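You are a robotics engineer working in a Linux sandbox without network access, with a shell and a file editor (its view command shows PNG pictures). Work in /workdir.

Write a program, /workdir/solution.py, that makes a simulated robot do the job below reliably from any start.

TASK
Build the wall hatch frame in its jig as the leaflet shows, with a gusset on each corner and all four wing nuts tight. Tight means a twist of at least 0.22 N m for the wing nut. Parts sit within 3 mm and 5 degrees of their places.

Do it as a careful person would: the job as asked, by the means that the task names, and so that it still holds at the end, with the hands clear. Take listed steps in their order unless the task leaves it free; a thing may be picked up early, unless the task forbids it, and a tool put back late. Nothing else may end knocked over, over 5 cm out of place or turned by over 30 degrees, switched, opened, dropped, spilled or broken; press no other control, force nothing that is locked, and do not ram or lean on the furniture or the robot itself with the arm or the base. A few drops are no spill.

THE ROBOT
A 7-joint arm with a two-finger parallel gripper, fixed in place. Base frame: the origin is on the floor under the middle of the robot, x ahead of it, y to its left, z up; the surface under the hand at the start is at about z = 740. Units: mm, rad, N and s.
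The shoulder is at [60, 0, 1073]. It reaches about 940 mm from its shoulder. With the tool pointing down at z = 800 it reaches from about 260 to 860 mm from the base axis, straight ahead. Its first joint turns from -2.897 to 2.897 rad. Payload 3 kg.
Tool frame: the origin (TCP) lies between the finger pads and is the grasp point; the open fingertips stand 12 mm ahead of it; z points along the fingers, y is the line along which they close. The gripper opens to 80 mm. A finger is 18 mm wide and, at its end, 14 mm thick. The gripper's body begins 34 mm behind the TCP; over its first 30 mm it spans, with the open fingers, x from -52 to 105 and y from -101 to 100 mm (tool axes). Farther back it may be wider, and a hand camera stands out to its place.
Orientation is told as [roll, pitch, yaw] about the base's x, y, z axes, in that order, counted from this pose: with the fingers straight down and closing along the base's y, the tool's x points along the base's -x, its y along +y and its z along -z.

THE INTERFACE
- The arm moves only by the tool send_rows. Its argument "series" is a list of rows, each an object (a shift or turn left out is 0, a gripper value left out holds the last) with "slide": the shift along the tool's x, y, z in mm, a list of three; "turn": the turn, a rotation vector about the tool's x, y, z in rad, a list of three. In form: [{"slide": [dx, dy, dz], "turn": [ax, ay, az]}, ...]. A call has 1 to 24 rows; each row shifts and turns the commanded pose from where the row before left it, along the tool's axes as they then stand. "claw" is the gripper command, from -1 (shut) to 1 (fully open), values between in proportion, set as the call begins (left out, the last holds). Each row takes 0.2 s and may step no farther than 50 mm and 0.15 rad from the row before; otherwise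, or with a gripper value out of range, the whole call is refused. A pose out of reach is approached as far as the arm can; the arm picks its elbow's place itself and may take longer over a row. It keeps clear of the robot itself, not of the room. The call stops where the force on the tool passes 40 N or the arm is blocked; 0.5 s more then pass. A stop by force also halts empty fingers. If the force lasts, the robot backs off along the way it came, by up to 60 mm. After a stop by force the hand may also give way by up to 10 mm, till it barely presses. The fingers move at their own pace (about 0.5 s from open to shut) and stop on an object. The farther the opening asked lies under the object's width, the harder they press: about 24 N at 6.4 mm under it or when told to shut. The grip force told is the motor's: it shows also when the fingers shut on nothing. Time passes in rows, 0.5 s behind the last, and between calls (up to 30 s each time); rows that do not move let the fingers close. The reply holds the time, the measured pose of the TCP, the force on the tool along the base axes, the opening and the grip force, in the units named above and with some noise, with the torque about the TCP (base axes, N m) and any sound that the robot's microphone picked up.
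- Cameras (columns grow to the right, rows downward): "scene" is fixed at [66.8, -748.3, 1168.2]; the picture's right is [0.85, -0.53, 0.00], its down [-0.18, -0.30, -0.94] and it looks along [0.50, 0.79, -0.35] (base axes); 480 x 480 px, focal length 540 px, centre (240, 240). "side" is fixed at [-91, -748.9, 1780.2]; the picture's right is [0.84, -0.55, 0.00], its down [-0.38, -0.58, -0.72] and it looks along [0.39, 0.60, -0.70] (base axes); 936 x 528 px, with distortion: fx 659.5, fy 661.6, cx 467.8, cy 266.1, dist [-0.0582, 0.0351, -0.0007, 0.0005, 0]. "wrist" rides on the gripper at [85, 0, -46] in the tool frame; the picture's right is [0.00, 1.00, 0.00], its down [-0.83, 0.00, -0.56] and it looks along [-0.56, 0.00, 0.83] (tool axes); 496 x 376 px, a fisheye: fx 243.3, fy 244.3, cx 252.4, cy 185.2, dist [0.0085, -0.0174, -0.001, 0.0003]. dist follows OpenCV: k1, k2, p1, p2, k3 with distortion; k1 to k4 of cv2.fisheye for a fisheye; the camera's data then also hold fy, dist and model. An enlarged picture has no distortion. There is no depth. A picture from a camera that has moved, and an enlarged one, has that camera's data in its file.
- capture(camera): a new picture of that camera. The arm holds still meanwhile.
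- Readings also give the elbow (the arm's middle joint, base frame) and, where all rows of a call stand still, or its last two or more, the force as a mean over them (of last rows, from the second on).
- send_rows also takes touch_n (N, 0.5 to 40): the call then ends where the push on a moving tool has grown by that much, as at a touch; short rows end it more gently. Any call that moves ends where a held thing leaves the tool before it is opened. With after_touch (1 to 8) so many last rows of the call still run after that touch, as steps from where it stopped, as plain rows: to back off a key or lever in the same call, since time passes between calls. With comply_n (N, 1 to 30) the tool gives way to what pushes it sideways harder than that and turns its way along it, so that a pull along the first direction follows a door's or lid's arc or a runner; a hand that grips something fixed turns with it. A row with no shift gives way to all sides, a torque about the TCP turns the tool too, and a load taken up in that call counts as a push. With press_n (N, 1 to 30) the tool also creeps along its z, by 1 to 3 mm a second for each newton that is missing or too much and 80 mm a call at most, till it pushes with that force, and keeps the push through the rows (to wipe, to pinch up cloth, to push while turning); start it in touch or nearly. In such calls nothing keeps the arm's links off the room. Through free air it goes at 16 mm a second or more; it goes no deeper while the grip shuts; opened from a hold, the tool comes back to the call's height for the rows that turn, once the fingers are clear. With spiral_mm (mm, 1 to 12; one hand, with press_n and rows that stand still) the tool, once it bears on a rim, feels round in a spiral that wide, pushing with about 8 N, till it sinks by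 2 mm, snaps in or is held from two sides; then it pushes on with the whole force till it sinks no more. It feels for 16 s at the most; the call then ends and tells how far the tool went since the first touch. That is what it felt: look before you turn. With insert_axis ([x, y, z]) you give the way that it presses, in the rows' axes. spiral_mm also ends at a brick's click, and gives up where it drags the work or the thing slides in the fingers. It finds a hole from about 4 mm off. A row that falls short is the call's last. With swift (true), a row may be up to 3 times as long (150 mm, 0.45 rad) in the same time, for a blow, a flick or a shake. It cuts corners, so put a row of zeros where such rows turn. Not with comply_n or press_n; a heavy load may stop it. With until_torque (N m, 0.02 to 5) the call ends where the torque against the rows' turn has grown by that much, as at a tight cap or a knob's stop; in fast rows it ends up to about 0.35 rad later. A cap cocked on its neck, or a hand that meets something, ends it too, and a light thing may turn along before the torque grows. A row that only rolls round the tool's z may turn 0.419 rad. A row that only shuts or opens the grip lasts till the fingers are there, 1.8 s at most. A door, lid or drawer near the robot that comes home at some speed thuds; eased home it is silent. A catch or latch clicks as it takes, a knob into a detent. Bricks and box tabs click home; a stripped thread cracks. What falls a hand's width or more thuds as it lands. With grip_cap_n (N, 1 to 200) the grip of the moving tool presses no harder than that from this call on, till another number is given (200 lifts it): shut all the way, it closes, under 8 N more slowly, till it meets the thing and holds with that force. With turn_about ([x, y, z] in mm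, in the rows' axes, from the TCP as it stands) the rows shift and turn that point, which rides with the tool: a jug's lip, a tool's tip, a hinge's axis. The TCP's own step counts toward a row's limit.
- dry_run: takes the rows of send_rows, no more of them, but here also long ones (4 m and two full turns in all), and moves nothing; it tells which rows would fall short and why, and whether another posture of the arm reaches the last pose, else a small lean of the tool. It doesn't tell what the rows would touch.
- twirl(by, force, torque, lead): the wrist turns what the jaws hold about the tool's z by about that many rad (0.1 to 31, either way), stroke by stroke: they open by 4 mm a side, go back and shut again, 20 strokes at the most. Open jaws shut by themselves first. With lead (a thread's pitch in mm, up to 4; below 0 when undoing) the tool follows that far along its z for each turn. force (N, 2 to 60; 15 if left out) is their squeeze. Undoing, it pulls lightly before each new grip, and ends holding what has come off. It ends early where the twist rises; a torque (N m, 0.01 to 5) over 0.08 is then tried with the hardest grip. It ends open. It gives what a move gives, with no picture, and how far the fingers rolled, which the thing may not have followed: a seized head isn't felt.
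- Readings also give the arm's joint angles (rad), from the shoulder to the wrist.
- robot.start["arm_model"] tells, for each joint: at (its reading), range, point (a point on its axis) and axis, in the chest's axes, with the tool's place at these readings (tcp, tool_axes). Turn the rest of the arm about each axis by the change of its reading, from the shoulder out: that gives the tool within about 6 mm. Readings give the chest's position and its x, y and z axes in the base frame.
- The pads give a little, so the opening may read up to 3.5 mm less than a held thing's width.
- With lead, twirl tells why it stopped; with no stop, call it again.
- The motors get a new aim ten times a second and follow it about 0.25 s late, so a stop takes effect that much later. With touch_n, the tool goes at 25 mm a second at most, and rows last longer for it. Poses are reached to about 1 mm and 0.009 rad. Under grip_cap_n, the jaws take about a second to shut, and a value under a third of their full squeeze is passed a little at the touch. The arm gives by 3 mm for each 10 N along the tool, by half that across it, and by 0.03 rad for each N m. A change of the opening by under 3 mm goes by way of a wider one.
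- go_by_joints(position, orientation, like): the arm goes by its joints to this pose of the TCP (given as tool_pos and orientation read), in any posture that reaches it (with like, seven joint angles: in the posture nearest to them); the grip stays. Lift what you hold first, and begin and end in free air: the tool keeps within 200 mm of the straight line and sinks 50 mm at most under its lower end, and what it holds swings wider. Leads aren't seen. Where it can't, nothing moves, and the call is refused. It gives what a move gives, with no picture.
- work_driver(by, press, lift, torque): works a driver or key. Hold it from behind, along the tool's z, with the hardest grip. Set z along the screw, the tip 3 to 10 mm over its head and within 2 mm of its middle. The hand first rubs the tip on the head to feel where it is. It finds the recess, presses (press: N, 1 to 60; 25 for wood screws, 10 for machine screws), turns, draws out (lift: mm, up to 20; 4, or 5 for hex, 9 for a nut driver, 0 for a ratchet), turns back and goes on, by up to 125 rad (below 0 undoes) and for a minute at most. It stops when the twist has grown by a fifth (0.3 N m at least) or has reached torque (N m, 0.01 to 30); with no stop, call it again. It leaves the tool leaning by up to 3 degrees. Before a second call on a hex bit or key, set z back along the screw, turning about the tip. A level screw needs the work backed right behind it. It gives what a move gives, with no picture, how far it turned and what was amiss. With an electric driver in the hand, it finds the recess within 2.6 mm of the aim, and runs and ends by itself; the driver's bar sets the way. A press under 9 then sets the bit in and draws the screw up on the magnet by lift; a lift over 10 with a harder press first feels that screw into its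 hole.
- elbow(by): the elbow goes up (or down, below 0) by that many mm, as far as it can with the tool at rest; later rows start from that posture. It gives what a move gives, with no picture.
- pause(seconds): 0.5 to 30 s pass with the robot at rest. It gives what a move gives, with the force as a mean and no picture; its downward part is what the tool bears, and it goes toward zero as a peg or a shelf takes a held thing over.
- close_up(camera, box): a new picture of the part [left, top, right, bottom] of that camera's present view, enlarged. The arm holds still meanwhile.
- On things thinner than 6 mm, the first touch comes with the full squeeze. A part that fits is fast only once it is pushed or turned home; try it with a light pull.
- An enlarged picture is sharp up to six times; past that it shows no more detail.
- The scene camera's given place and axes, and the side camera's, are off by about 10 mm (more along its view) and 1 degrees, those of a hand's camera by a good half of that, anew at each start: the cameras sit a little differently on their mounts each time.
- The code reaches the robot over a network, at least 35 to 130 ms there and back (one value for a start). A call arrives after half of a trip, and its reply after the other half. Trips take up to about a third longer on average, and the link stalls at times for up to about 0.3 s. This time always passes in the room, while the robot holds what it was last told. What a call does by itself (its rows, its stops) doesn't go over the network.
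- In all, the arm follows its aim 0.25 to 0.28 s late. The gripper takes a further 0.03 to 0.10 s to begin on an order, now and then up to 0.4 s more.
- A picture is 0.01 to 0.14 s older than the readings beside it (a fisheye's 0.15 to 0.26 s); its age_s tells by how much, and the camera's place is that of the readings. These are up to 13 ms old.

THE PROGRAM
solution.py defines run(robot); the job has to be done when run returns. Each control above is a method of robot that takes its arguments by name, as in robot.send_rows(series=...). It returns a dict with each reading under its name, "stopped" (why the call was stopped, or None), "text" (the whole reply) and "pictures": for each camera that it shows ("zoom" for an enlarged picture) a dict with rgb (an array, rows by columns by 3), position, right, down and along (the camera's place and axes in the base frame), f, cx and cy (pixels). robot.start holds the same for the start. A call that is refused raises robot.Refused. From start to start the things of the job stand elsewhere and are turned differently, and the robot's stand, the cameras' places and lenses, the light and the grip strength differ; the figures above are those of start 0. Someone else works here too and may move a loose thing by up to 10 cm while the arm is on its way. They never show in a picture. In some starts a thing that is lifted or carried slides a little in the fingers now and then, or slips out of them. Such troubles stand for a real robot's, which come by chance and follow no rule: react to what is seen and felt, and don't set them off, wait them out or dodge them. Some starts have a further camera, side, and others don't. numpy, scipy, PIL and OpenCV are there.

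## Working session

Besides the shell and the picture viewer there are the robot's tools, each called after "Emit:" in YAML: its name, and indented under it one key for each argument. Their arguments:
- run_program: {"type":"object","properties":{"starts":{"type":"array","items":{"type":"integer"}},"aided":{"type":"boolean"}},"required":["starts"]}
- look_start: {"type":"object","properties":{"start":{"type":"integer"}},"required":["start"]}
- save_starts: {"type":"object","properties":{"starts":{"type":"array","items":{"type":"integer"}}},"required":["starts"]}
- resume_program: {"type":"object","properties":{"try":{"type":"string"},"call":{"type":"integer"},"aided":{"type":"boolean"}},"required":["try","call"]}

Start 0 reads:
time: 0.0
tool_pos: [446.6, 23.1, 1085.1]
orientation: [0.0, 0.0, 0.0]
contact_force: [0.1, 0.1, 0.0]
wrist_torque: [-0.01, 0.03, 0.0]
width: 80.4
finger_force: 0.1
joint angles: [0.054, -0.506, 0.005, 2.539, 0.003, 1.11, 0.058]
elbow: [-21.0, -3.1, 1388.3]
chest position: [-0.0, 0.1, 1073.0]
chest axes: [[1.0, 0.0, 0.0], [0.0, 1.0, 0.0], [0.0, 0.0, 1.0]]
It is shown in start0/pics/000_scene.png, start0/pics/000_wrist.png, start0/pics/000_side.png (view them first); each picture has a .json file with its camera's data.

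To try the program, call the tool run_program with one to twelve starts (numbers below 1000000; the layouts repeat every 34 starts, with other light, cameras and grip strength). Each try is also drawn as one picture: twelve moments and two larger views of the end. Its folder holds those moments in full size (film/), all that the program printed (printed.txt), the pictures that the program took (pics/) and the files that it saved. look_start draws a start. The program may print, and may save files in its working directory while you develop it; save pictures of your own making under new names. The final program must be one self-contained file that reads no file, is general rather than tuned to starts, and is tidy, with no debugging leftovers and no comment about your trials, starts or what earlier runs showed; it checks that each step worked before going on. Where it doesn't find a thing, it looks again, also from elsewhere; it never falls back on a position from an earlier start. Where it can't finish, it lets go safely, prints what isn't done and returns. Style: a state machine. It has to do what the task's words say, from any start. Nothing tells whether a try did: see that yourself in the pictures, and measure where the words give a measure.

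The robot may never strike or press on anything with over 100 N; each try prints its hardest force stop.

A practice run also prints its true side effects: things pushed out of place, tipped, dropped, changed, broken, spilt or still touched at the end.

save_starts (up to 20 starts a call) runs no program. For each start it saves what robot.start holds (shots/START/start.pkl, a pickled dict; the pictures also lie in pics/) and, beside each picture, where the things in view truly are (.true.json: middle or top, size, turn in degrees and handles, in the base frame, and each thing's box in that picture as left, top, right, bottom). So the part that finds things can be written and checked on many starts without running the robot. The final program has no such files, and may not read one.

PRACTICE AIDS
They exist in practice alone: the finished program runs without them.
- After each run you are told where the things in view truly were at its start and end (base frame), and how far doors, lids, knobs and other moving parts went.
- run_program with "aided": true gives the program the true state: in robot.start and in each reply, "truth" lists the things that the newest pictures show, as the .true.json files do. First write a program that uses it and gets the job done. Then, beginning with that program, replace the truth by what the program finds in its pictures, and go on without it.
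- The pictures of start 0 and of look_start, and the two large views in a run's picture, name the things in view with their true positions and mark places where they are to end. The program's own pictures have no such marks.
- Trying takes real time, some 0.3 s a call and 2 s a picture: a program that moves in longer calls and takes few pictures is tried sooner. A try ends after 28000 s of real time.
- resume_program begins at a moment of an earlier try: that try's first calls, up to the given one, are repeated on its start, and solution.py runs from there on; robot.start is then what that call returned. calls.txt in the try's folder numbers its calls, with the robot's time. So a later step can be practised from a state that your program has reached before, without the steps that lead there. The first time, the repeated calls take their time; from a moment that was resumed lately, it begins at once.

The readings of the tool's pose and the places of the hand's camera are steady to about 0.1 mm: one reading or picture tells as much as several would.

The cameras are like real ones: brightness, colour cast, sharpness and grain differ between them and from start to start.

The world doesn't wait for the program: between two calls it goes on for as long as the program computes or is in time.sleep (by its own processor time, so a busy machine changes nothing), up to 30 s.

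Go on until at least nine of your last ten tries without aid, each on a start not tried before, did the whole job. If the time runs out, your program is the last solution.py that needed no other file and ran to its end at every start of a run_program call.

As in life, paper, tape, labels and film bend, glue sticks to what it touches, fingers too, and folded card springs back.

```bash
cd /workdir; ls -laR . | head -50; cat start0/pics/*.json; nproc; free -g; python3 -c "import cv2, scipy, numpy, sys; print(cv2.__version__, scipy.__version__, numpy.__version__, sys.version)"
```

```text
.:
total 16
drwxr-xr-x  4 agent agent 4096 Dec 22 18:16 .
drwxr-xr-x 22 root  root  4096 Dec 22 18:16 ..
drwxr-xr-x  2 agent agent 4096 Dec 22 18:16 pics
drwxr-xr-x  3 agent agent 4096 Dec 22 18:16 start0

./pics:
total 8
drwxr-xr-x 2 agent agent 4096 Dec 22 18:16 .
drwxr-xr-x 4 agent agent 4096 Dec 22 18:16 ..

./start0:
total 12
drwxr-xr-x 3 agent agent 4096 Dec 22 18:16 .
drwxr-xr-x 4 agent agent 4096 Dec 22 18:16 ..
drwxr-xr-x 2 agent agent 4096 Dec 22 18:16 pics

./start0/pics:
total 1264
drwxr-xr-x 2 agent agent   4096 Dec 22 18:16 .
drwxr-xr-x 3 agent agent   4096 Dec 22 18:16 ..
-rw-r--r-- 1 agent agent    195 Jan  1  1970 000_scene.json
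-rw-r--r-- 1 agent agent 344957 Jan  1  1970 000_scene.png
-rw-r--r-- 1 agent agent    273 Jan  1  1970 000_side.json
-rw-r--r-- 1 agent agent 655832 Jan  1  1970 000_side.png
-rw-r--r-- 1 agent agent    269 Jan  1  1970 000_wrist.json
-rw-r--r-- 1 agent agent 265968 Jan  1  1970 000_wrist.png
{"position": [66.8, -748.3, 1168.2], "right": [0.8479, -0.5301, 0.0], "down": [-0.1846, -0.2952, -0.9374], "along": [0.497, 0.7949, -0.3481], "f": 540.0, "cx": 240.0, "cy": 240.0, "age_s": 0.022}{"position": [-91.0, -748.9, 1780.2], "right": [0.837, -0.5473, 0.0], "down": [-0.3825, -0.585, -0.7151], "along": [0.3914, 0.5985, -0.699], "f": 659.5, "cx": 467.8, "cy": 266.1, "fy": 661.6, "dist": [-0.0582, 0.0351, -0.0007, 0.0005, 0], "model": "radial", "age_s": 0.026}{"position": [361.8, 23.3, 1131.0], "right": [0.0012, 1.0, -0.0003], "down": [0.8264, -0.0009, 0.5631], "along": [0.5631, -0.001, -0.8264], "f": 243.3, "cx": 252.4, "cy": 185.2, "fy": 244.3, "dist": [0.0085, -0.0174, -0.001, 0.0003], "model": "fisheye", "age_s": 0.182}2
               total        used        free      shared  buff/cache   available
Mem:               3           0           3           0           0           3
Swap:              0           0           0
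4.12.0 1.16.1 2.3.5 3.13.15 (main, Aug  5 2026, 12:25:43) [GCC 15.3.0]
```

View /workdir/start0/pics/000_scene.png

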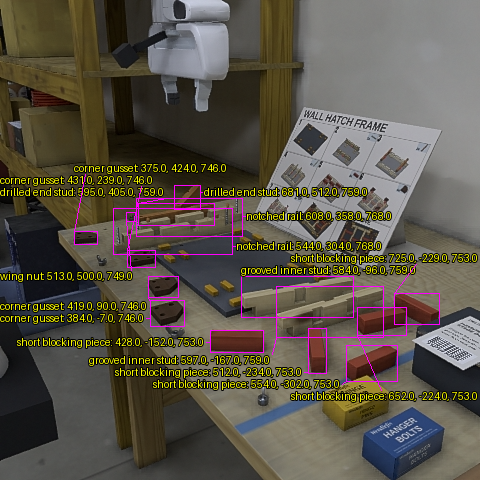

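View /workdir/start0/pics/000_wrist.png

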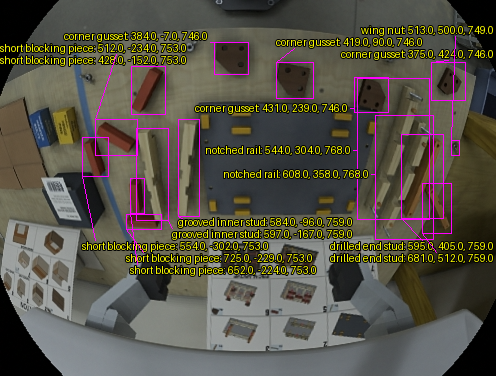

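View /workdir/start0/pics/000_side.png

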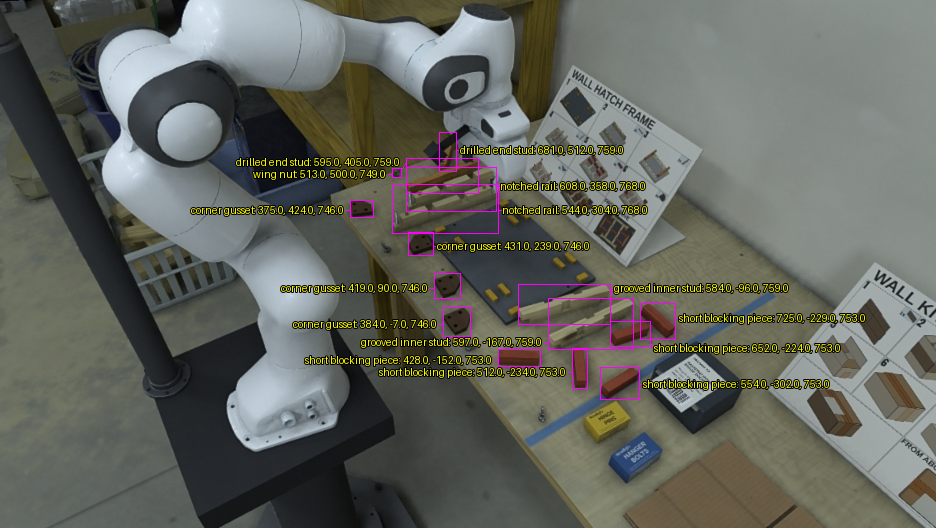

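Emit:
save_starts:
  starts: [0,1,2,3,4,5,6,7,8,9,10,11,12,13,14,15,16]

```text
shots/0: start.pkl, pics/000_scene.true.json, pics/000_wrist.true.json, pics/000_side.true.json
shots/1: start.pkl, pics/000_scene.true.json, pics/000_wrist.true.json, pics/000_side.true.json
shots/2: start.pkl, pics/000_scene.true.json, pics/000_wrist.true.json, pics/000_side.true.json
shots/3: start.pkl, pics/000_scene.true.json, pics/000_wrist.true.json, pics/000_side.true.json
shots/4: start.pkl, pics/000_scene.true.json, pics/000_wrist.true.json, pics/000_side.true.json
shots/5: start.pkl, pics/000_scene.true.json, pics/000_wrist.true.json, pics/000_side.true.json
shots/6: start.pkl, pics/000_scene.true.json, pics/000_wrist.true.json, pics/000_side.true.json
shots/7: start.pkl, pics/000_scene.true.json, pics/000_wrist.true.json, pics/000_side.true.json
shots/8: start.pkl, pics/000_scene.true.json, pics/000_wrist.true.json, pics/000_side.true.json
shots/9: start.pkl, pics/000_scene.true.json, pics/000_wrist.true.json, pics/000_side.true.json
shots/10: start.pkl, pics/000_scene.true.json, pics/000_wrist.true.json, pics/000_side.true.json
shots/11: start.pkl, pics/000_scene.true.json, pics/000_wrist.true.json, pics/000_side.true.json
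shots/12: start.pkl, pics/000_scene.true.json, pics/000_wrist.true.json, pics/000_side.true.json
shots/13: start.pkl, pics/000_scene.true.json, pics/000_wrist.true.json, pics/000_side.true.json
shots/14: start.pkl, pics/000_scene.true.json, pics/000_wrist.true.json, pics/000_side.true.json
shots/15: start.pkl, pics/000_scene.true.json, pics/000_wrist.true.json, pics/000_side.true.json
shots/16: start.pkl, pics/000_scene.true.json, pics/000_wrist.true.json, pics/000_side.true.json
```

Emit:
look_start:
  start: 1

```text
time: 0.0
tool_pos: [119.9, 458.2, 1011.2]
orientation: [0.002, 0.0, 0.0]
contact_force: [-0.2, -0.5, 0.3]
wrist_torque: [0.0, -0.02, 0.01]
width: 80.0
finger_force: 0.1
joint angles: [1.318, -0.18, 0.122, 2.438, 0.028, 0.881, 1.419]
elbow: [55.2, 27.1, 1398.7]
chest position: [0.0, 0.1, 1073.1]
chest axes: [[1.0, -0.0002, 0.0], [0.0002, 1.0, 0.0], [0.0, 0.0, 1.0]]
pictures: runs/002_start1/pics/000_scene.png, runs/002_start1/pics/000_wrist.png, runs/002_start1/pics/000_side.png
```

```bash
cd /workdir; ls shots/0 shots/0/pics; python3 -c "
import json,pickle
for c in ['scene','wrist','side']:
    d=json.load(open(f'shots/0/pics/000_{c}.true.json'))
    print(c)
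    if isinstance(d,dict):
        for k,v in d.items(): 
            if isinstance(v,list):
                for x in v: print('  ',k,x)
            else: print(k,v)
    else:
        for x in d: print('  ',x)
s=pickle.load(open('shots/0/start.pkl','rb'))
for k,v in s.items():
    if k!='pictures': print(k,v)
for k,v in s['pictures'].items(): print(k,{a:(b if a!='rgb' else b.shape) for a,b in v.items()})
"
```

```text
shots/0:
pics
start.pkl

shots/0/pics:
000_scene.json
000_scene.png
000_scene.true.json
000_side.json
000_side.png
000_side.true.json
000_wrist.json
000_wrist.png
000_wrist.true.json
scene
time_s 0.0
   things {'name': 'notched rail', 'centre': [544.0, 304.0, 768.0], 'size': [280.0, 19.0, 57.0], 'yaw': -4.0, 'tilt': 0, 'foot_top_z': [740.0, 797.0], 'box': [113, 208, 232, 254]}
   things {'name': 'drilled end stud', 'centre': [595.0, 405.0, 759.0], 'size': [200.0, 19.0, 38.0], 'yaw': 0.0, 'tilt': 0, 'foot_top_z': [740.0, 778.0], 'box': [138, 203, 214, 225]}
   things {'name': 'grooved inner stud', 'centre': [584.0, -96.0, 759.0], 'size': [200.0, 19.0, 38.0], 'yaw': 168.0, 'tilt': 0, 'foot_top_z': [740.0, 778.0], 'box': [241, 276, 353, 317]}
   things {'name': 'notched rail', 'centre': [608.0, 358.0, 768.0], 'size': [280.0, 19.0, 57.0], 'yaw': 179.0, 'tilt': 0, 'foot_top_z': [740.0, 797.0], 'box': [136, 198, 242, 236]}
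   things {'name': 'drilled end stud', 'centre': [681.0, 512.0, 759.0], 'size': [200.0, 19.0, 38.0], 'yaw': 48.0, 'tilt': 0, 'foot_top_z': [740.0, 778.0], 'box': [174, 185, 200, 209]}
   things {'name': 'grooved inner stud', 'centre': [597.0, -167.0, 759.0], 'size': [200.0, 19.0, 38.0], 'yaw': -3.0, 'tilt': 0, 'foot_top_z': [740.0, 778.0], 'box': [276, 286, 383, 337]}
   things {'name': 'short blocking piece', 'centre': [428.0, -152.0, 753.0], 'size': [77.0, 19.0, 26.0], 'yaw': -35.0, 'tilt': 0, 'foot_top_z': [740.0, 766.0], 'box': [210, 330, 263, 352]}
   things {'name': 'short blocking piece', 'centre': [554.0, -302.0, 753.0], 'size': [77.0, 19.0, 26.0], 'yaw': 1.0, 'tilt': 0, 'foot_top_z': [740.0, 766.0], 'box': [346, 345, 397, 381]}
   things {'name': 'short blocking piece', 'centre': [725.0, -229.0, 753.0], 'size': [77.0, 19.0, 26.0], 'yaw': 90.0, 'tilt': 0, 'foot_top_z': [740.0, 766.0], 'box': [394, 293, 439, 324]}
   things {'name': 'short blocking piece', 'centre': [512.0, -234.0, 753.0], 'size': [77.0, 19.0, 26.0], 'yaw': 55.0, 'tilt': 0, 'foot_top_z': [740.0, 766.0], 'box': [308, 328, 326, 373]}
   things {'name': 'short blocking piece', 'centre': [652.0, -224.0, 753.0], 'size': [77.0, 19.0, 26.0], 'yaw': -11.0, 'tilt': 0, 'foot_top_z': [740.0, 766.0], 'box': [357, 307, 406, 335]}
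   things {'name': 'corner gusset', 'centre': [431.0, 239.0, 746.0], 'size': [50.0, 50.0, 12.0], 'yaw': 83.0, 'tilt': 0, 'foot_top_z': [740.0, 752.0], 'box': [127, 250, 155, 267]}
   things {'name': 'corner gusset', 'centre': [375.0, 424.0, 746.0], 'size': [50.0, 50.0, 12.0], 'yaw': -21.0, 'tilt': 0, 'foot_top_z': [740.0, 752.0], 'box': [74, 231, 97, 244]}
   things {'name': 'corner gusset', 'centre': [419.0, 90.0, 746.0], 'size': [50.0, 50.0, 12.0], 'yaw': -98.0, 'tilt': 0, 'foot_top_z': [740.0, 752.0], 'box': [148, 276, 178, 297]}
   things {'name': 'corner gusset', 'centre': [384.0, -7.0, 746.0], 'size': [50.0, 50.0, 12.0], 'yaw': -92.0, 'tilt': 0, 'foot_top_z': [740.0, 752.0], 'box': [150, 300, 184, 326]}
   things {'name': 'wing nut', 'centre': [513.0, 500.0, 749.0], 'size': [34.0, 14.0, 18.0], 'yaw': 22.0, 'tilt': 0, 'foot_top_z': [740.0, 758.0], 'box': [126, 212, 136, 221]}
wrist
time_s 0.0
   things {'name': 'notched rail', 'centre': [544.0, 304.0, 768.0], 'size': [280.0, 19.0, 57.0], 'yaw': -4.0, 'tilt': 0, 'foot_top_z': [740.0, 797.0], 'box': [357, 78, 429, 219]}
   things {'name': 'drilled end stud', 'centre': [595.0, 405.0, 759.0], 'size': [200.0, 19.0, 38.0], 'yaw': 0.0, 'tilt': 0, 'foot_top_z': [740.0, 778.0], 'box': [401, 134, 443, 218]}
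   things {'name': 'grooved inner stud', 'centre': [584.0, -96.0, 759.0], 'size': [200.0, 19.0, 38.0], 'yaw': 168.0, 'tilt': 0, 'foot_top_z': [740.0, 778.0], 'box': [178, 119, 199, 216]}
   things {'name': 'notched rail', 'centre': [608.0, 358.0, 768.0], 'size': [280.0, 19.0, 57.0], 'yaw': 179.0, 'tilt': 0, 'foot_top_z': [740.0, 797.0], 'box': [375, 115, 433, 239]}
   things {'name': 'drilled end stud', 'centre': [681.0, 512.0, 759.0], 'size': [200.0, 19.0, 38.0], 'yaw': 48.0, 'tilt': 0, 'foot_top_z': [740.0, 778.0], 'box': [422, 183, 451, 233]}
   things {'name': 'grooved inner stud', 'centre': [597.0, -167.0, 759.0], 'size': [200.0, 19.0, 38.0], 'yaw': -3.0, 'tilt': 0, 'foot_top_z': [740.0, 778.0], 'box': [136, 128, 168, 220]}
   things {'name': 'short blocking piece', 'centre': [428.0, -152.0, 753.0], 'size': [77.0, 19.0, 26.0], 'yaw': -35.0, 'tilt': 0, 'foot_top_z': [740.0, 766.0], 'box': [131, 66, 165, 114]}
   things {'name': 'short blocking piece', 'centre': [554.0, -302.0, 753.0], 'size': [77.0, 19.0, 26.0], 'yaw': 1.0, 'tilt': 0, 'foot_top_z': [740.0, 766.0], 'box': [82, 137, 108, 176]}
   things {'name': 'short blocking piece', 'centre': [725.0, -229.0, 753.0], 'size': [77.0, 19.0, 26.0], 'yaw': 90.0, 'tilt': 0, 'foot_top_z': [740.0, 766.0], 'box': [126, 214, 161, 229]}
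   things {'name': 'short blocking piece', 'centre': [512.0, -234.0, 753.0], 'size': [77.0, 19.0, 26.0], 'yaw': 55.0, 'tilt': 0, 'foot_top_z': [740.0, 766.0], 'box': [95, 119, 137, 155]}
   things {'name': 'short blocking piece', 'centre': [652.0, -224.0, 753.0], 'size': [77.0, 19.0, 26.0], 'yaw': -11.0, 'tilt': 0, 'foot_top_z': [740.0, 766.0], 'box': [130, 178, 144, 213]}
   things {'name': 'corner gusset', 'centre': [431.0, 239.0, 746.0], 'size': [50.0, 50.0, 12.0], 'yaw': 83.0, 'tilt': 0, 'foot_top_z': [740.0, 752.0], 'box': [354, 77, 388, 112]}
   things {'name': 'corner gusset', 'centre': [375.0, 424.0, 746.0], 'size': [50.0, 50.0, 12.0], 'yaw': -21.0, 'tilt': 0, 'foot_top_z': [740.0, 752.0], 'box': [431, 62, 465, 100]}
   things {'name': 'corner gusset', 'centre': [419.0, 90.0, 746.0], 'size': [50.0, 50.0, 12.0], 'yaw': -98.0, 'tilt': 0, 'foot_top_z': [740.0, 752.0], 'box': [276, 62, 313, 98]}
   things {'name': 'corner gusset', 'centre': [384.0, -7.0, 746.0], 'size': [50.0, 50.0, 12.0], 'yaw': -92.0, 'tilt': 0, 'foot_top_z': [740.0, 752.0], 'box': [214, 42, 248, 74]}
   things {'name': 'wing nut', 'centre': [513.0, 500.0, 749.0], 'size': [34.0, 14.0, 18.0], 'yaw': 22.0, 'tilt': 0, 'foot_top_z': [740.0, 758.0], 'box': [451, 140, 459, 155]}
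side
time_s 0.0
   things {'name': 'notched rail', 'centre': [544.0, 304.0, 768.0], 'size': [280.0, 19.0, 57.0], 'yaw': -4.0, 'tilt': 0, 'foot_top_z': [740.0, 797.0], 'box': [392, 184, 498, 233]}
   things {'name': 'drilled end stud', 'centre': [595.0, 405.0, 759.0], 'size': [200.0, 19.0, 38.0], 'yaw': 0.0, 'tilt': 0, 'foot_top_z': [740.0, 778.0], 'box': [406, 158, 478, 193]}
   things {'name': 'grooved inner stud', 'centre': [584.0, -96.0, 759.0], 'size': [200.0, 19.0, 38.0], 'yaw': 168.0, 'tilt': 0, 'foot_top_z': [740.0, 778.0], 'box': [518, 284, 610, 324]}
   things {'name': 'notched rail', 'centre': [608.0, 358.0, 768.0], 'size': [280.0, 19.0, 57.0], 'yaw': 179.0, 'tilt': 0, 'foot_top_z': [740.0, 797.0], 'box': [406, 167, 496, 211]}
   things {'name': 'drilled end stud', 'centre': [681.0, 512.0, 759.0], 'size': [200.0, 19.0, 38.0], 'yaw': 48.0, 'tilt': 0, 'foot_top_z': [740.0, 778.0], 'box': [439, 132, 456, 171]}
   things {'name': 'grooved inner stud', 'centre': [597.0, -167.0, 759.0], 'size': [200.0, 19.0, 38.0], 'yaw': -3.0, 'tilt': 0, 'foot_top_z': [740.0, 778.0], 'box': [548, 298, 633, 349]}
   things {'name': 'short blocking piece', 'centre': [428.0, -152.0, 753.0], 'size': [77.0, 19.0, 26.0], 'yaw': -35.0, 'tilt': 0, 'foot_top_z': [740.0, 766.0], 'box': [498, 349, 540, 366]}
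   things {'name': 'short blocking piece', 'centre': [554.0, -302.0, 753.0], 'size': [77.0, 19.0, 26.0], 'yaw': 1.0, 'tilt': 0, 'foot_top_z': [740.0, 766.0], 'box': [600, 367, 639, 399]}
   things {'name': 'short blocking piece', 'centre': [725.0, -229.0, 753.0], 'size': [77.0, 19.0, 26.0], 'yaw': 90.0, 'tilt': 0, 'foot_top_z': [740.0, 766.0], 'box': [640, 303, 675, 339]}
   things {'name': 'short blocking piece', 'centre': [512.0, -234.0, 753.0], 'size': [77.0, 19.0, 26.0], 'yaw': 55.0, 'tilt': 0, 'foot_top_z': [740.0, 766.0], 'box': [572, 348, 587, 388]}
   things {'name': 'short blocking piece', 'centre': [652.0, -224.0, 753.0], 'size': [77.0, 19.0, 26.0], 'yaw': -11.0, 'tilt': 0, 'foot_top_z': [740.0, 766.0], 'box': [610, 321, 650, 346]}
   things {'name': 'corner gusset', 'centre': [431.0, 239.0, 746.0], 'size': [50.0, 50.0, 12.0], 'yaw': 83.0, 'tilt': 0, 'foot_top_z': [740.0, 752.0], 'box': [408, 232, 433, 255]}
   things {'name': 'corner gusset', 'centre': [375.0, 424.0, 746.0], 'size': [50.0, 50.0, 12.0], 'yaw': -21.0, 'tilt': 0, 'foot_top_z': [740.0, 752.0], 'box': [350, 200, 373, 217]}
   things {'name': 'corner gusset', 'centre': [419.0, 90.0, 746.0], 'size': [50.0, 50.0, 12.0], 'yaw': -98.0, 'tilt': 0, 'foot_top_z': [740.0, 752.0], 'box': [434, 273, 460, 298]}
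   things {'name': 'corner gusset', 'centre': [384.0, -7.0, 746.0], 'size': [50.0, 50.0, 12.0], 'yaw': -92.0, 'tilt': 0, 'foot_top_z': [740.0, 752.0], 'box': [443, 307, 470, 336]}
   things {'name': 'wing nut', 'centre': [513.0, 500.0, 749.0], 'size': [34.0, 14.0, 18.0], 'yaw': 22.0, 'tilt': 0, 'foot_top_z': [740.0, 758.0], 'box': [392, 168, 401, 177]}
stopped None
text time: 0.0
tool_pos: [446.6, 23.1, 1085.1]
orientation: [0.0, 0.0, 0.0]
contact_force: [0.1, 0.1, 0.0]
wrist_torque: [-0.01, 0.03, 0.0]
width: 80.4
finger_force: 0.1
joint angles: [0.054, -0.506, 0.005, 2.539, 0.003, 1.11, 0.058]
elbow: [-21.0, -3.1, 1388.3]
chest position: [-0.0, 0.1, 1073.0]
chest axes: [[1.0, 0.0, 0.0], [0.0, 1.0, 0.0], [0.0, 0.0, 1.0]]
time 0.0
tool_pos [446.6, 23.1, 1085.1]
orientation [0.0, 0.0, 0.0]
contact_force [0.1, 0.1, 0.0]
wrist_torque [-0.01, 0.03, 0.0]
width 80.4
finger_force 0.1
joint angles [0.054, -0.506, 0.005, 2.539, 0.003, 1.11, 0.058]
elbow [-21.0, -3.1, 1388.3]
chest position [-0.0, 0.1, 1073.0]
chest axes [[1.0, 0.0, 0.0], [0.0, 1.0, 0.0], [0.0, 0.0, 1.0]]
arm_model {'at': [0.05358, -0.50667, 0.00576, 2.53876, 0.00297, 1.10985, 0.05725], 'range': [[-2.86234, 2.86234], [-1.72788, 1.72788], [-2.86234, 2.86234], [0.10472, 3.03687], [-2.86234, 2.86234], [-0.57596, 3.12414], [-3.64774, 2.07694]], 'point': [[60.0, 0.0, 0.0], [60.0, 0.0, 0.0], [-93.1, -8.2, 276.3], [-21.1, -3.9, 316.3], [358.8, 18.1, 219.3], [358.8, 18.1, 219.3], [446.7, 23.2, 112.3]], 'axis': [[0.0, 0.0, 1.0], [-0.0536, 0.9986, 0.0], [-0.4845, -0.026, 0.8744], [-0.0586, 0.9983, -0.0028], [0.894, 0.0512, -0.4451], [-0.0572, 0.9984, 0.0], [-0.0003, -0.0001, -1.0]], 'slides': [False, False, False, False, False, False, False], 'tcp': [446.6, 23.2, 12.3], 'tool_axes': [[-1.0, 0.0, 0.0003], [0.0, 1.0, -0.0001],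 [-0.0003, -0.0001, -1.0]]}
scene {'position': array([  66.8, -748.3, 1168.2]), 'right': array([ 0.8479, -0.5301,  0.    ]), 'down': array([-0.1846, -0.2952, -0.9374]), 'along': array([ 0.497 ,  0.7949, -0.3481]), 'f': 540.0, 'cx': 240.0, 'cy': 240.0, 'age_s': 0.022, 'rgb': (480, 480, 3)}
wrist {'position': array([ 361.8,   23.3, 1131. ]), 'right': array([ 1.2e-03,  1.0e+00, -3.0e-04]), 'down': array([ 0.8264, -0.0009,  0.5631]), 'along': array([ 0.5631, -0.001 , -0.8264]), 'f': 243.3, 'cx': 252.4, 'cy': 185.2, 'fy': 244.3, 'dist': array([ 0.0085, -0.0174, -0.001 ,  0.0003]), 'model': 'fisheye', 'age_s': 0.182, 'rgb': (376, 496, 3)}
side {'position': array([ -91. , -748.9, 1780.2]), 'right': array([ 0.837 , -0.5473,  0.    ]), 'down': array([-0.3825, -0.585 , -0.7151]), 'along': array([ 0.3914,  0.5985, -0.699 ]), 'f': 659.5, 'cx': 467.8, 'cy': 266.1, 'fy': 661.6, 'dist': array([-0.0582,  0.0351, -0.0007,  0.0005,  0.    ]), 'model': 'radial', 'age_s': 0.026, 'rgb': (528, 936, 3)}
```

View /workdir/runs/002_start1/pics/000_wrist.png

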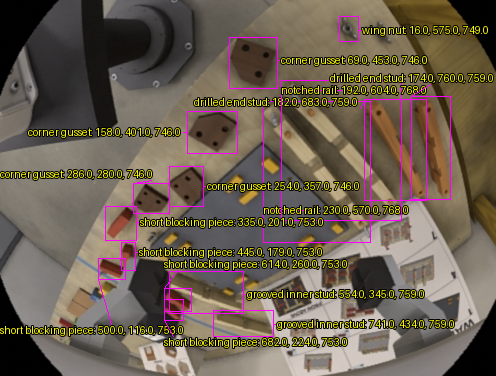

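View /workdir/runs/002_start1/pics/000_side.png

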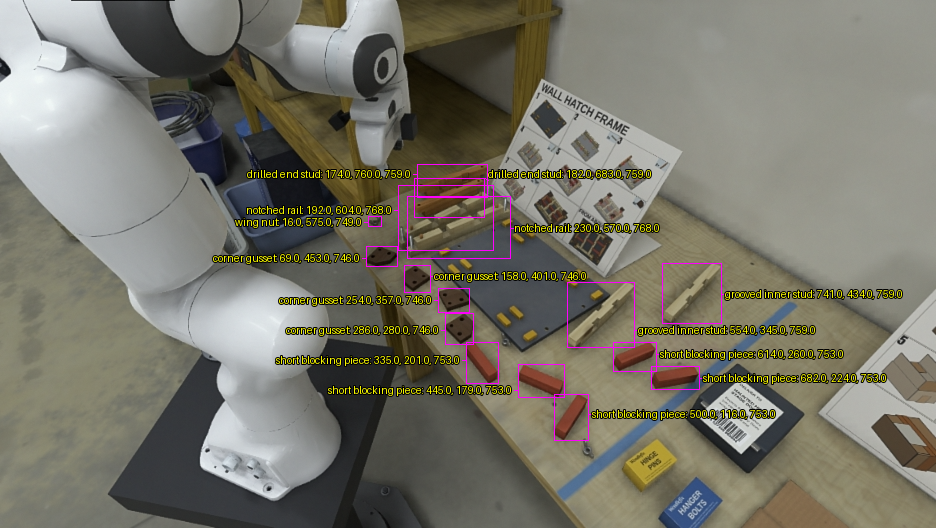

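```bash
cd /workdir; mkdir -p dev; cat > dev/mont.py <<'E'
import pickle,numpy as np,cv2,sys
ims=[]
for s in range(12):
    d=pickle.load(open(f'shots/{s}/start.pkl','rb'))
    ims.append(d['pictures']['wrist']['rgb'])
    print(s,d['tool_pos'],d['orientation'],d['joint angles'],list(d['pictures']), d['pictures']['wrist']['f'],d['pictures']['wrist']['cx'],d['pictures']['wrist']['cy'],d['pictures']['wrist']['rgb'].shape)
m=np.vstack([np.hstack(ims[i*4:i*4+4]) for i in range(3)])
cv2.imwrite('dev/m.png',m[...,::-1])
E
python3 dev/mont.py
cat > solution.py <<'E'
import numpy as np
def run(robot):
    r=robot.close_up(camera='side',box=[510,55,720,275])
    print(r['text'])
    print({k:(v if k!='rgb' else v.shape) for k,v in r['pictures']['zoom'].items()})
    r=robot.close_up(camera='scene',box=[260,90,450,280])
    r=robot.close_up(camera='wrist',box=[195,230,390,360])
    print({k:(v if k!='rgb' else v.shape) for k,v in r['pictures']['zoom'].items()})
    r=robot.close_up(camera='wrist',box=[180,80,380,240])
    r=robot.close_up(camera='wrist',box=[340,50,490,250])
    r=robot.close_up(camera='wrist',box=[70,40,220,240])
    print(r.keys())
    print(r.get('truth'))
E
```

```text
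0 [446.6, 23.1, 1085.1] [0.0, 0.0, 0.0] [0.054, -0.506, 0.005, 2.539, 0.003, 1.11, 0.058] ['scene', 'wrist', 'side'] 243.3 252.4 185.2 (376, 496, 3)
1 [119.9, 458.2, 1011.2] [0.002, 0.0, 0.0] [1.318, -0.18, 0.122, 2.438, 0.028, 0.881, 1.419] ['scene', 'wrist', 'side'] 243.3 252.4 185.2 (376, 496, 3)
2 [390.7, 287.4, 1063.0] [0.0, 0.0, 0.0] [0.717, -0.319, 0.0, 2.435, 0.0, 1.025, 0.716] ['scene', 'wrist', 'side'] 243.3 252.4 185.2 (376, 496, 3)
3 [-51.8, 428.5, 1040.0] [0.0, 0.0, 0.0] [1.178, -0.342, 0.625, 2.452, 0.237, 0.983, 1.641] ['scene', 'wrist', 'side'] 243.3 252.4 185.2 (376, 496, 3)
4 [157.5, 402.4, 993.3] [0.0, 0.0, 0.0] [1.307, -0.293, 0.026, 2.608, 0.01, 0.827, 1.326] ['scene', 'wrist', 'side'] 243.3 252.4 185.2 (376, 496, 3)
5 [509.8, 231.3, 991.2] [0.0, 0.0, 0.0] [0.461, -0.023, 0.014, 2.318, 0.0, 0.846, 0.475] ['scene', 'wrist', 'side'] 243.3 252.4 185.2 (376, 496, 3)
6 [432.2, 52.8, 1017.7] [0.0, 0.0, 0.0] [0.136, -0.463, 0.003, 2.686, 0.002, 0.918, 0.138] ['scene', 'wrist', 'side'] 243.3 252.4 185.2 (376, 496, 3)
7 [402.6, 270.8, 1083.1] [0.0, 0.0, 0.0] [0.635, -0.344, 0.031, 2.405, 0.012, 1.08, 0.66] ['scene', 'wrist', 'side'] 243.3 252.4 185.2 (376, 496, 3)
8 [120.3, 359.0, 1034.7] [0.0, 0.0, 0.0] [1.374, -0.531, 0.031, 2.693, 0.019, 0.979, 1.389] ['scene', 'wrist', 'side'] 243.3 252.4 185.2 (376, 496, 3)
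9 [325.5, 455.5, 1059.9] [0.0, -0.001, 0.0] [1.033, -0.049, 0.009, 2.157, 0.0, 1.033, 1.042] ['scene', 'wrist', 'side'] 243.3 252.4 185.2 (376, 496, 3)
10 [451.1, 89.0, 1069.2] [0.0, 0.0, 0.0] [0.195, -0.445, 0.026, 2.531, 0.014, 1.056, 0.213] ['scene', 'wrist', 'side'] 243.3 252.4 185.2 (376, 496, 3)
11 [502.2, 74.9, 990.1] [0.0, 0.0, 0.0] [0.152, -0.183, 0.016, 2.505, 0.003, 0.82, 0.164] ['scene', 'wrist', 'side'] 243.3 252.4 185.2 (376, 496, 3)
```

View /workdir/dev/m.png

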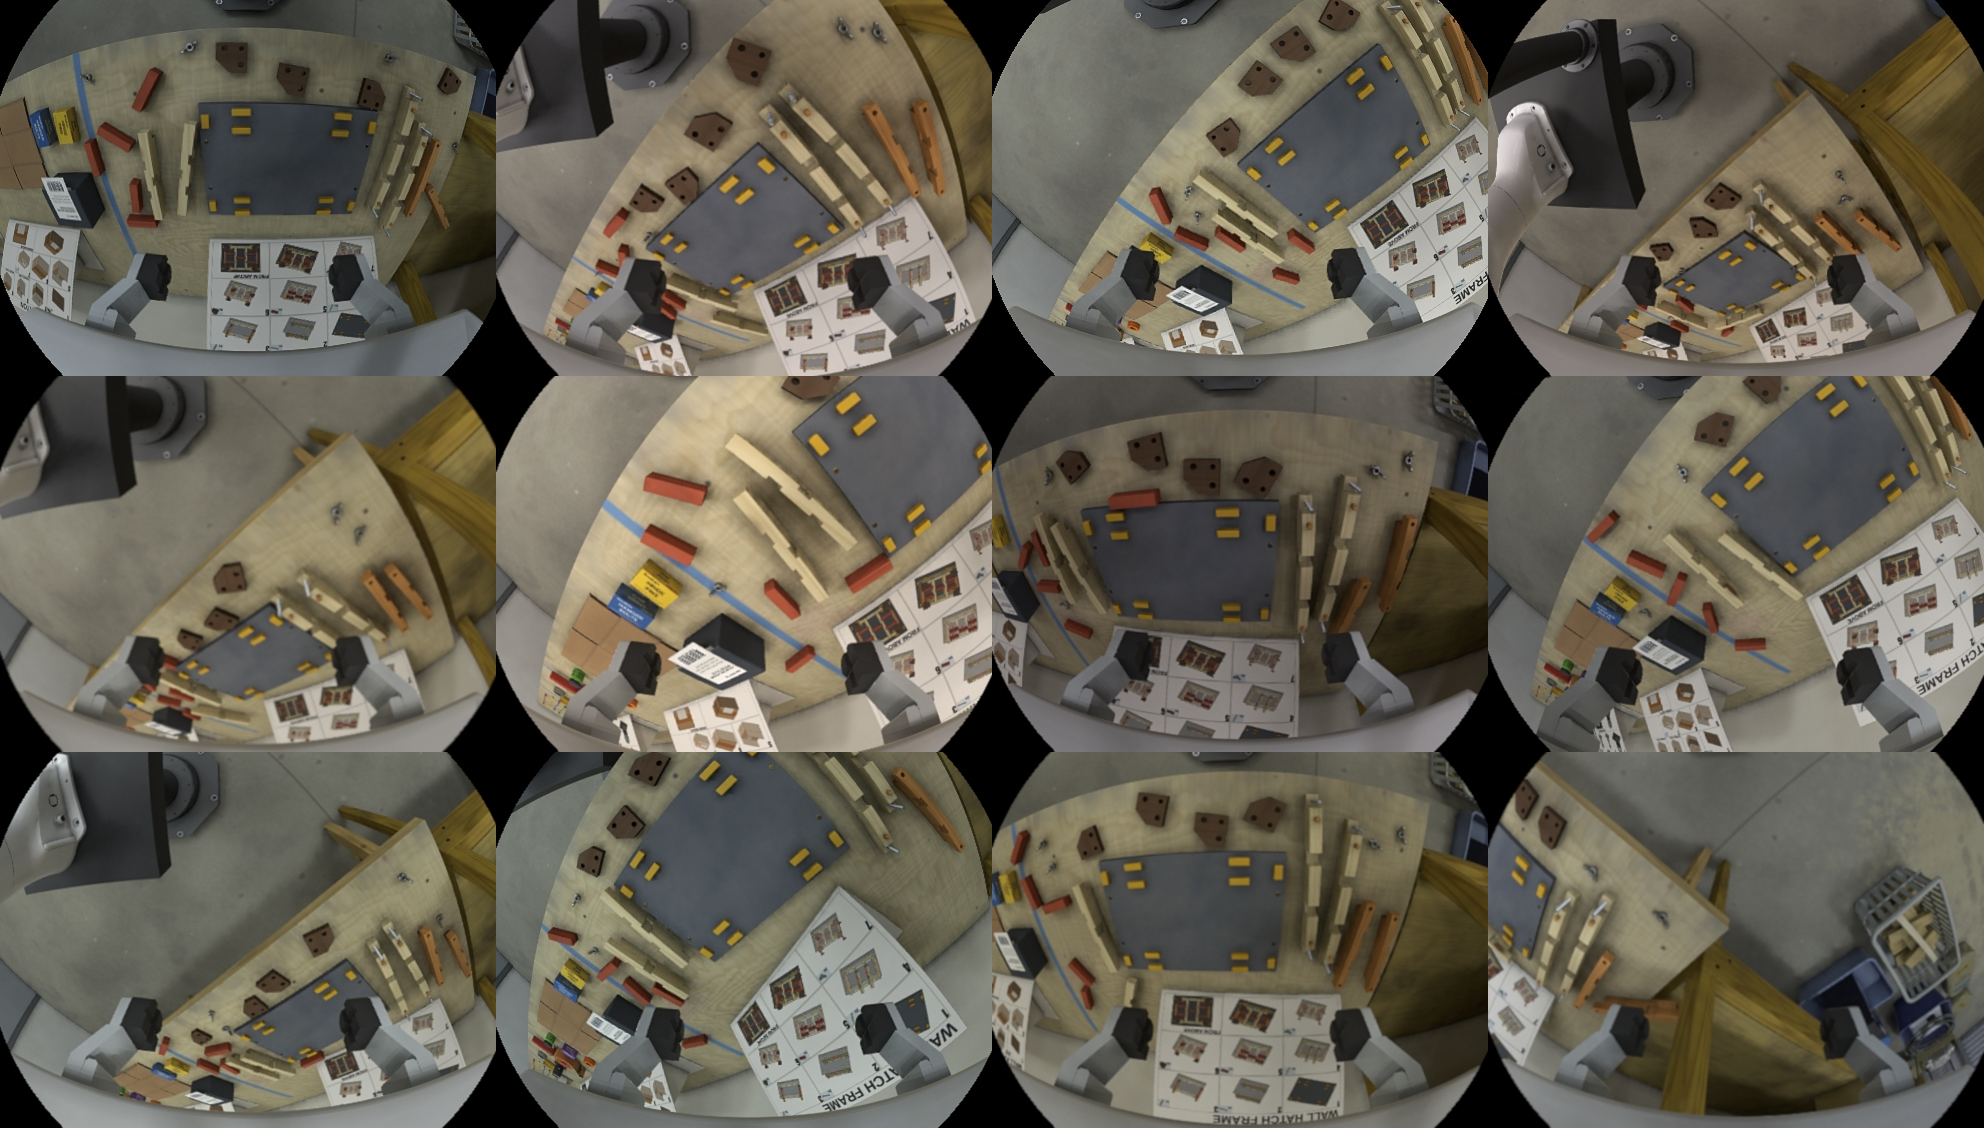

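Emit:
run_program:
  starts: [0]
  aided: true

```text
start 0: the program ran to its end; ended at 0 s after 6 calls; force stops 0; side effects: none; picture: runs/003_start0/film.png
truly, at the start (base frame, mm): notched rail middle [544.0, 304.0, 768.0], turned -4.0 degrees; drilled end stud middle [595.0, 405.0, 759.0], turned 0.0 degrees; grooved inner stud middle [584.0, -96.0, 759.0], turned 168.0 degrees; notched rail middle [608.0, 358.0, 768.0], turned 179.0 degrees; drilled end stud middle [681.0, 512.0, 759.0], turned 48.0 degrees; grooved inner stud middle [597.0, -167.0, 759.0], turned -3.0 degrees; short blocking piece middle [428.0, -152.0, 753.0], turned -35.0 degrees; short blocking piece middle [554.0, -302.0, 753.0], turned 1.0 degrees; short blocking piece middle [725.0, -229.0, 753.0], turned 90.0 degrees; short blocking piece middle [512.0, -234.0, 753.0], turned 55.0 degrees; short blocking piece middle [652.0, -224.0, 753.0], turned -11.0 degrees; corner gusset middle [431.0, 239.0, 746.0], turned 83.0 degrees; corner gusset middle [375.0, 424.0, 746.0], turned -21.0 degrees; corner gusset middle [419.0, 90.0, 746.0], turned -98.0 degrees; corner gusset middle [384.0, -7.0, 746.0], turned -92.0 degrees; wing nut middle [513.0, 500.0, 749.0], turned 22.0 degrees
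truly, at the end (base frame, mm): notched rail middle [544.0, 304.0, 768.0], turned -4.0 degrees; drilled end stud middle [595.0, 405.0, 759.0], turned 0.0 degrees; grooved inner stud middle [584.0, -96.0, 759.0], turned 168.0 degrees; notched rail middle [608.0, 358.0, 768.0], turned 179.0 degrees; drilled end stud middle [681.0, 512.0, 759.0], turned 48.0 degrees; grooved inner stud middle [597.0, -167.0, 759.0], turned -3.0 degrees; short blocking piece middle [428.0, -152.0, 753.0], turned -35.0 degrees; short blocking piece middle [554.0, -302.0, 753.0], turned 1.0 degrees; short blocking piece middle [725.0, -229.0, 753.0], turned 90.0 degrees; short blocking piece middle [512.0, -234.0, 753.0], turned 55.0 degrees; short blocking piece middle [652.0, -224.0, 753.0], turned -11.0 degrees; corner gusset middle [431.0, 239.0, 746.0], turned 83.0 degrees; corner gusset middle [375.0, 424.0, 746.0], turned -21.0 degrees; corner gusset middle [419.0, 90.0, 746.0], turned -98.0 degrees; corner gusset middle [384.0, -7.0, 746.0], turned -92.0 degrees; wing nut middle [513.0, 500.0, 749.0], turned 22.0 degrees
4, 'cx': 132.0, 'cy': -24.5, 'age_s': 0.178, 'rgb': (496, 496, 3)}
dict_keys(['stopped', 'text', '1.73 times; it has an f, cx and cy of its own', 'truth', 'pictures'])
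[{'name': 'notched rail', 'centre': [544.0, 304.0, 768.0], 'size': [280.0, 19.0, 57.0], 'yaw': -4.0, 'tilt': 0, 'foot_top_z': [740.0, 797.0]}, {'name': 'drilled end stud', 'centre': [595.0, 405.0, 759.0], 'size': [200.0, 19.0, 38.0], 'yaw': 0.0, 'tilt': 0, 'foot_top_z': [740.0, 778.0]}, {'name': 'grooved inner stud', 'centre': [584.0, -96.0, 759.0], 'size': [200.0, 19.0, 38.0], 'yaw': 168.0, 'tilt': 0, 'foot_top_z': [740.0, 778.0]}, {'name': 'notched rail', 'centre': [608.0, 358.0, 768.0], 'size': [280.0, 19.0, 57.0], 'yaw': 179.0, 'tilt': 0, 'foot_top_z': [740.0, 797.0]}, {'name': 'drilled end stud', 'centre': [681.0, 512.0, 759.0], 'size': [200.0, 19.0, 38.0], 'yaw': 48.0, 'tilt': 0, 'foot_top_z': [740.0, 778.0]}, {'name': 'grooved inner stud', 'centre': [597.0, -167.0, 759.0], 'size': [200.0, 19.0, 38.0], 'yaw': -3.0, 'tilt': 0, 'foot_top_z': [740.0, 778.0]}, {'name': 'short blocking piece', 'centre': [428.0, -152.0, 753.0], 'size': [77.0, 19.0, 26.0], 'yaw': -35.0, 'tilt': 0, 'foot_top_z': [740.0, 766.0]}, {'name': 'short blocking piece', 'centre': [554.0, -302.0, 753.0], 'size': [77.0, 19.0, 26.0], 'yaw': 1.0, 'tilt': 0, 'foot_top_z': [740.0, 766.0]}, {'name': 'short blocking piece', 'centre': [725.0, -229.0, 753.0], 'size': [77.0, 19.0, 26.0], 'yaw': 90.0, 'tilt': 0, 'foot_top_z': [740.0, 766.0]}, {'name': 'short blocking piece', 'centre': [512.0, -234.0, 753.0], 'size': [77.0, 19.0, 26.0], 'yaw': 55.0, 'tilt': 0, 'foot_top_z': [740.0, 766.0]}, {'name': 'short blocking piece', 'centre': [652.0, -224.0, 753.0], 'size': [77.0, 19.0, 26.0], 'yaw': -11.0, 'tilt': 0, 'foot_top_z': [740.0, 766.0]}, {'name': 'corner gusset', 'centre': [431.0, 239.0, 746.0], 'size': [50.0, 50.0, 12.0], 'yaw': 83.0, 'tilt': 0, 'foot_top_z': [740.0, 752.0]}, {'name': 'corner gusset', 'centre':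 [375.0, 424.0, 746.0], 'size': [50.0, 50.0, 12.0], 'yaw': -21.0, 'tilt': 0, 'foot_top_z': [740.0, 752.0]}, {'name': 'corner gusset', 'centre': [419.0, 90.0, 746.0], 'size': [50.0, 50.0, 12.0], 'yaw': -98.0, 'tilt': 0, 'foot_top_z': [740.0, 752.0]}, {'name': 'corner gusset', 'centre': [384.0, -7.0, 746.0], 'size': [50.0, 50.0, 12.0], 'yaw': -92.0, 'tilt': 0, 'foot_top_z': [740.0, 752.0]}, {'name': 'wing nut', 'centre': [513.0, 500.0, 749.0], 'size': [34.0, 14.0, 18.0], 'yaw': 22.0, 'tilt': 0, 'foot_top_z': [740.0, 758.0]}]
```

```bash
cd /workdir; ls -R runs/003_start0; cut -c1-600 runs/003_start0/printed.txt | head -30; cat runs/003_start0/calls.txt
```

```text
runs/003_start0:
calls.txt
film
film.png
pics
printed.txt
solution.py

runs/003_start0/film:
00_0s.png
01_0s.png
02_0s.png
03_0s.png
04_0s.png
05_0s.png
06_0s.png
07_0s.png
08_0s.png
09_0s.png
10_0s.png
11_0s.png

runs/003_start0/pics:
000_scene.json
000_scene.png
000_side.json
000_side.png
000_wrist.json
000_wrist.png
001_zoom.json
001_zoom.png
002_zoom.json
002_zoom.png
003_zoom.json
003_zoom.png
004_zoom.json
004_zoom.png
005_zoom.json
005_zoom.png
006_zoom.json
006_zoom.png
2.37 times; it has an f, cx and cy of its own
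{'position': array([ -91. , -748.9, 1780.2]), 'right': array([ 0.837 , -0.5473,  0.    ]), 'down': array([-0.3825, -0.585 , -0.7151]), 'along': array([ 0.3914,  0.5985, -0.699 ]), 'f': 1563.2, 'cx': 115.5, 'cy': 504.2, 'age_s': 0.029, 'rgb': (526, 936, 3)}
{'position': array([ 361.8,   23.1, 1131. ]), 'right': array([ 1.2e-03,  1.0e+00, -5.0e-04]), 'down': array([ 8.267e-01, -8.000e-04,  5.626e-01]), 'along': array([ 0.5626, -0.0011, -0.8267]), 'f': 449.4, 'cx': 132.0, 'cy': -24.5, 'age_s': 0.178, 'rgb': (496, 496, 3)}
dict_keys(['stopped', 'text', '1.73 times; it has an f, cx and cy of its own', 'truth', 'pictures'])
[{'name': 'notched rail', 'centre': [544.0, 304.0, 768.0], 'size': [280.0, 19.0, 57.0], 'yaw': -4.0, 'tilt': 0, 'foot_top_z': [740.0, 797.0]}, {'name': 'drilled end stud', 'centre': [595.0, 405.0, 759.0], 'size': [200.0, 19.0, 38.0], 'yaw': 0.0, 'tilt': 0, 'foot_top_z': [740.0, 778.0]}, {'name': 'grooved inner stud', 'centre': [584.0, -96.0, 759.0], 'size': [200.0, 19.0, 38.0], 'yaw': 168.0, 'tilt': 0, 'foot_top_z': [740.0, 778.0]}, {'name': 'notched rail', 'centre': [608.0, 358.0, 768.0], 'size': [280.0, 19.0, 57.0], 'yaw': 179.0, 'tilt': 0, 'foot_top_z': [740.0, 797.0]}, {'name': 'drilled en
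1 0.1 s close_up
2 0.1 s close_up
3 0.2 s close_up
4 0.3 s close_up
5 0.4 s close_up
6 0.5 s close_up
```

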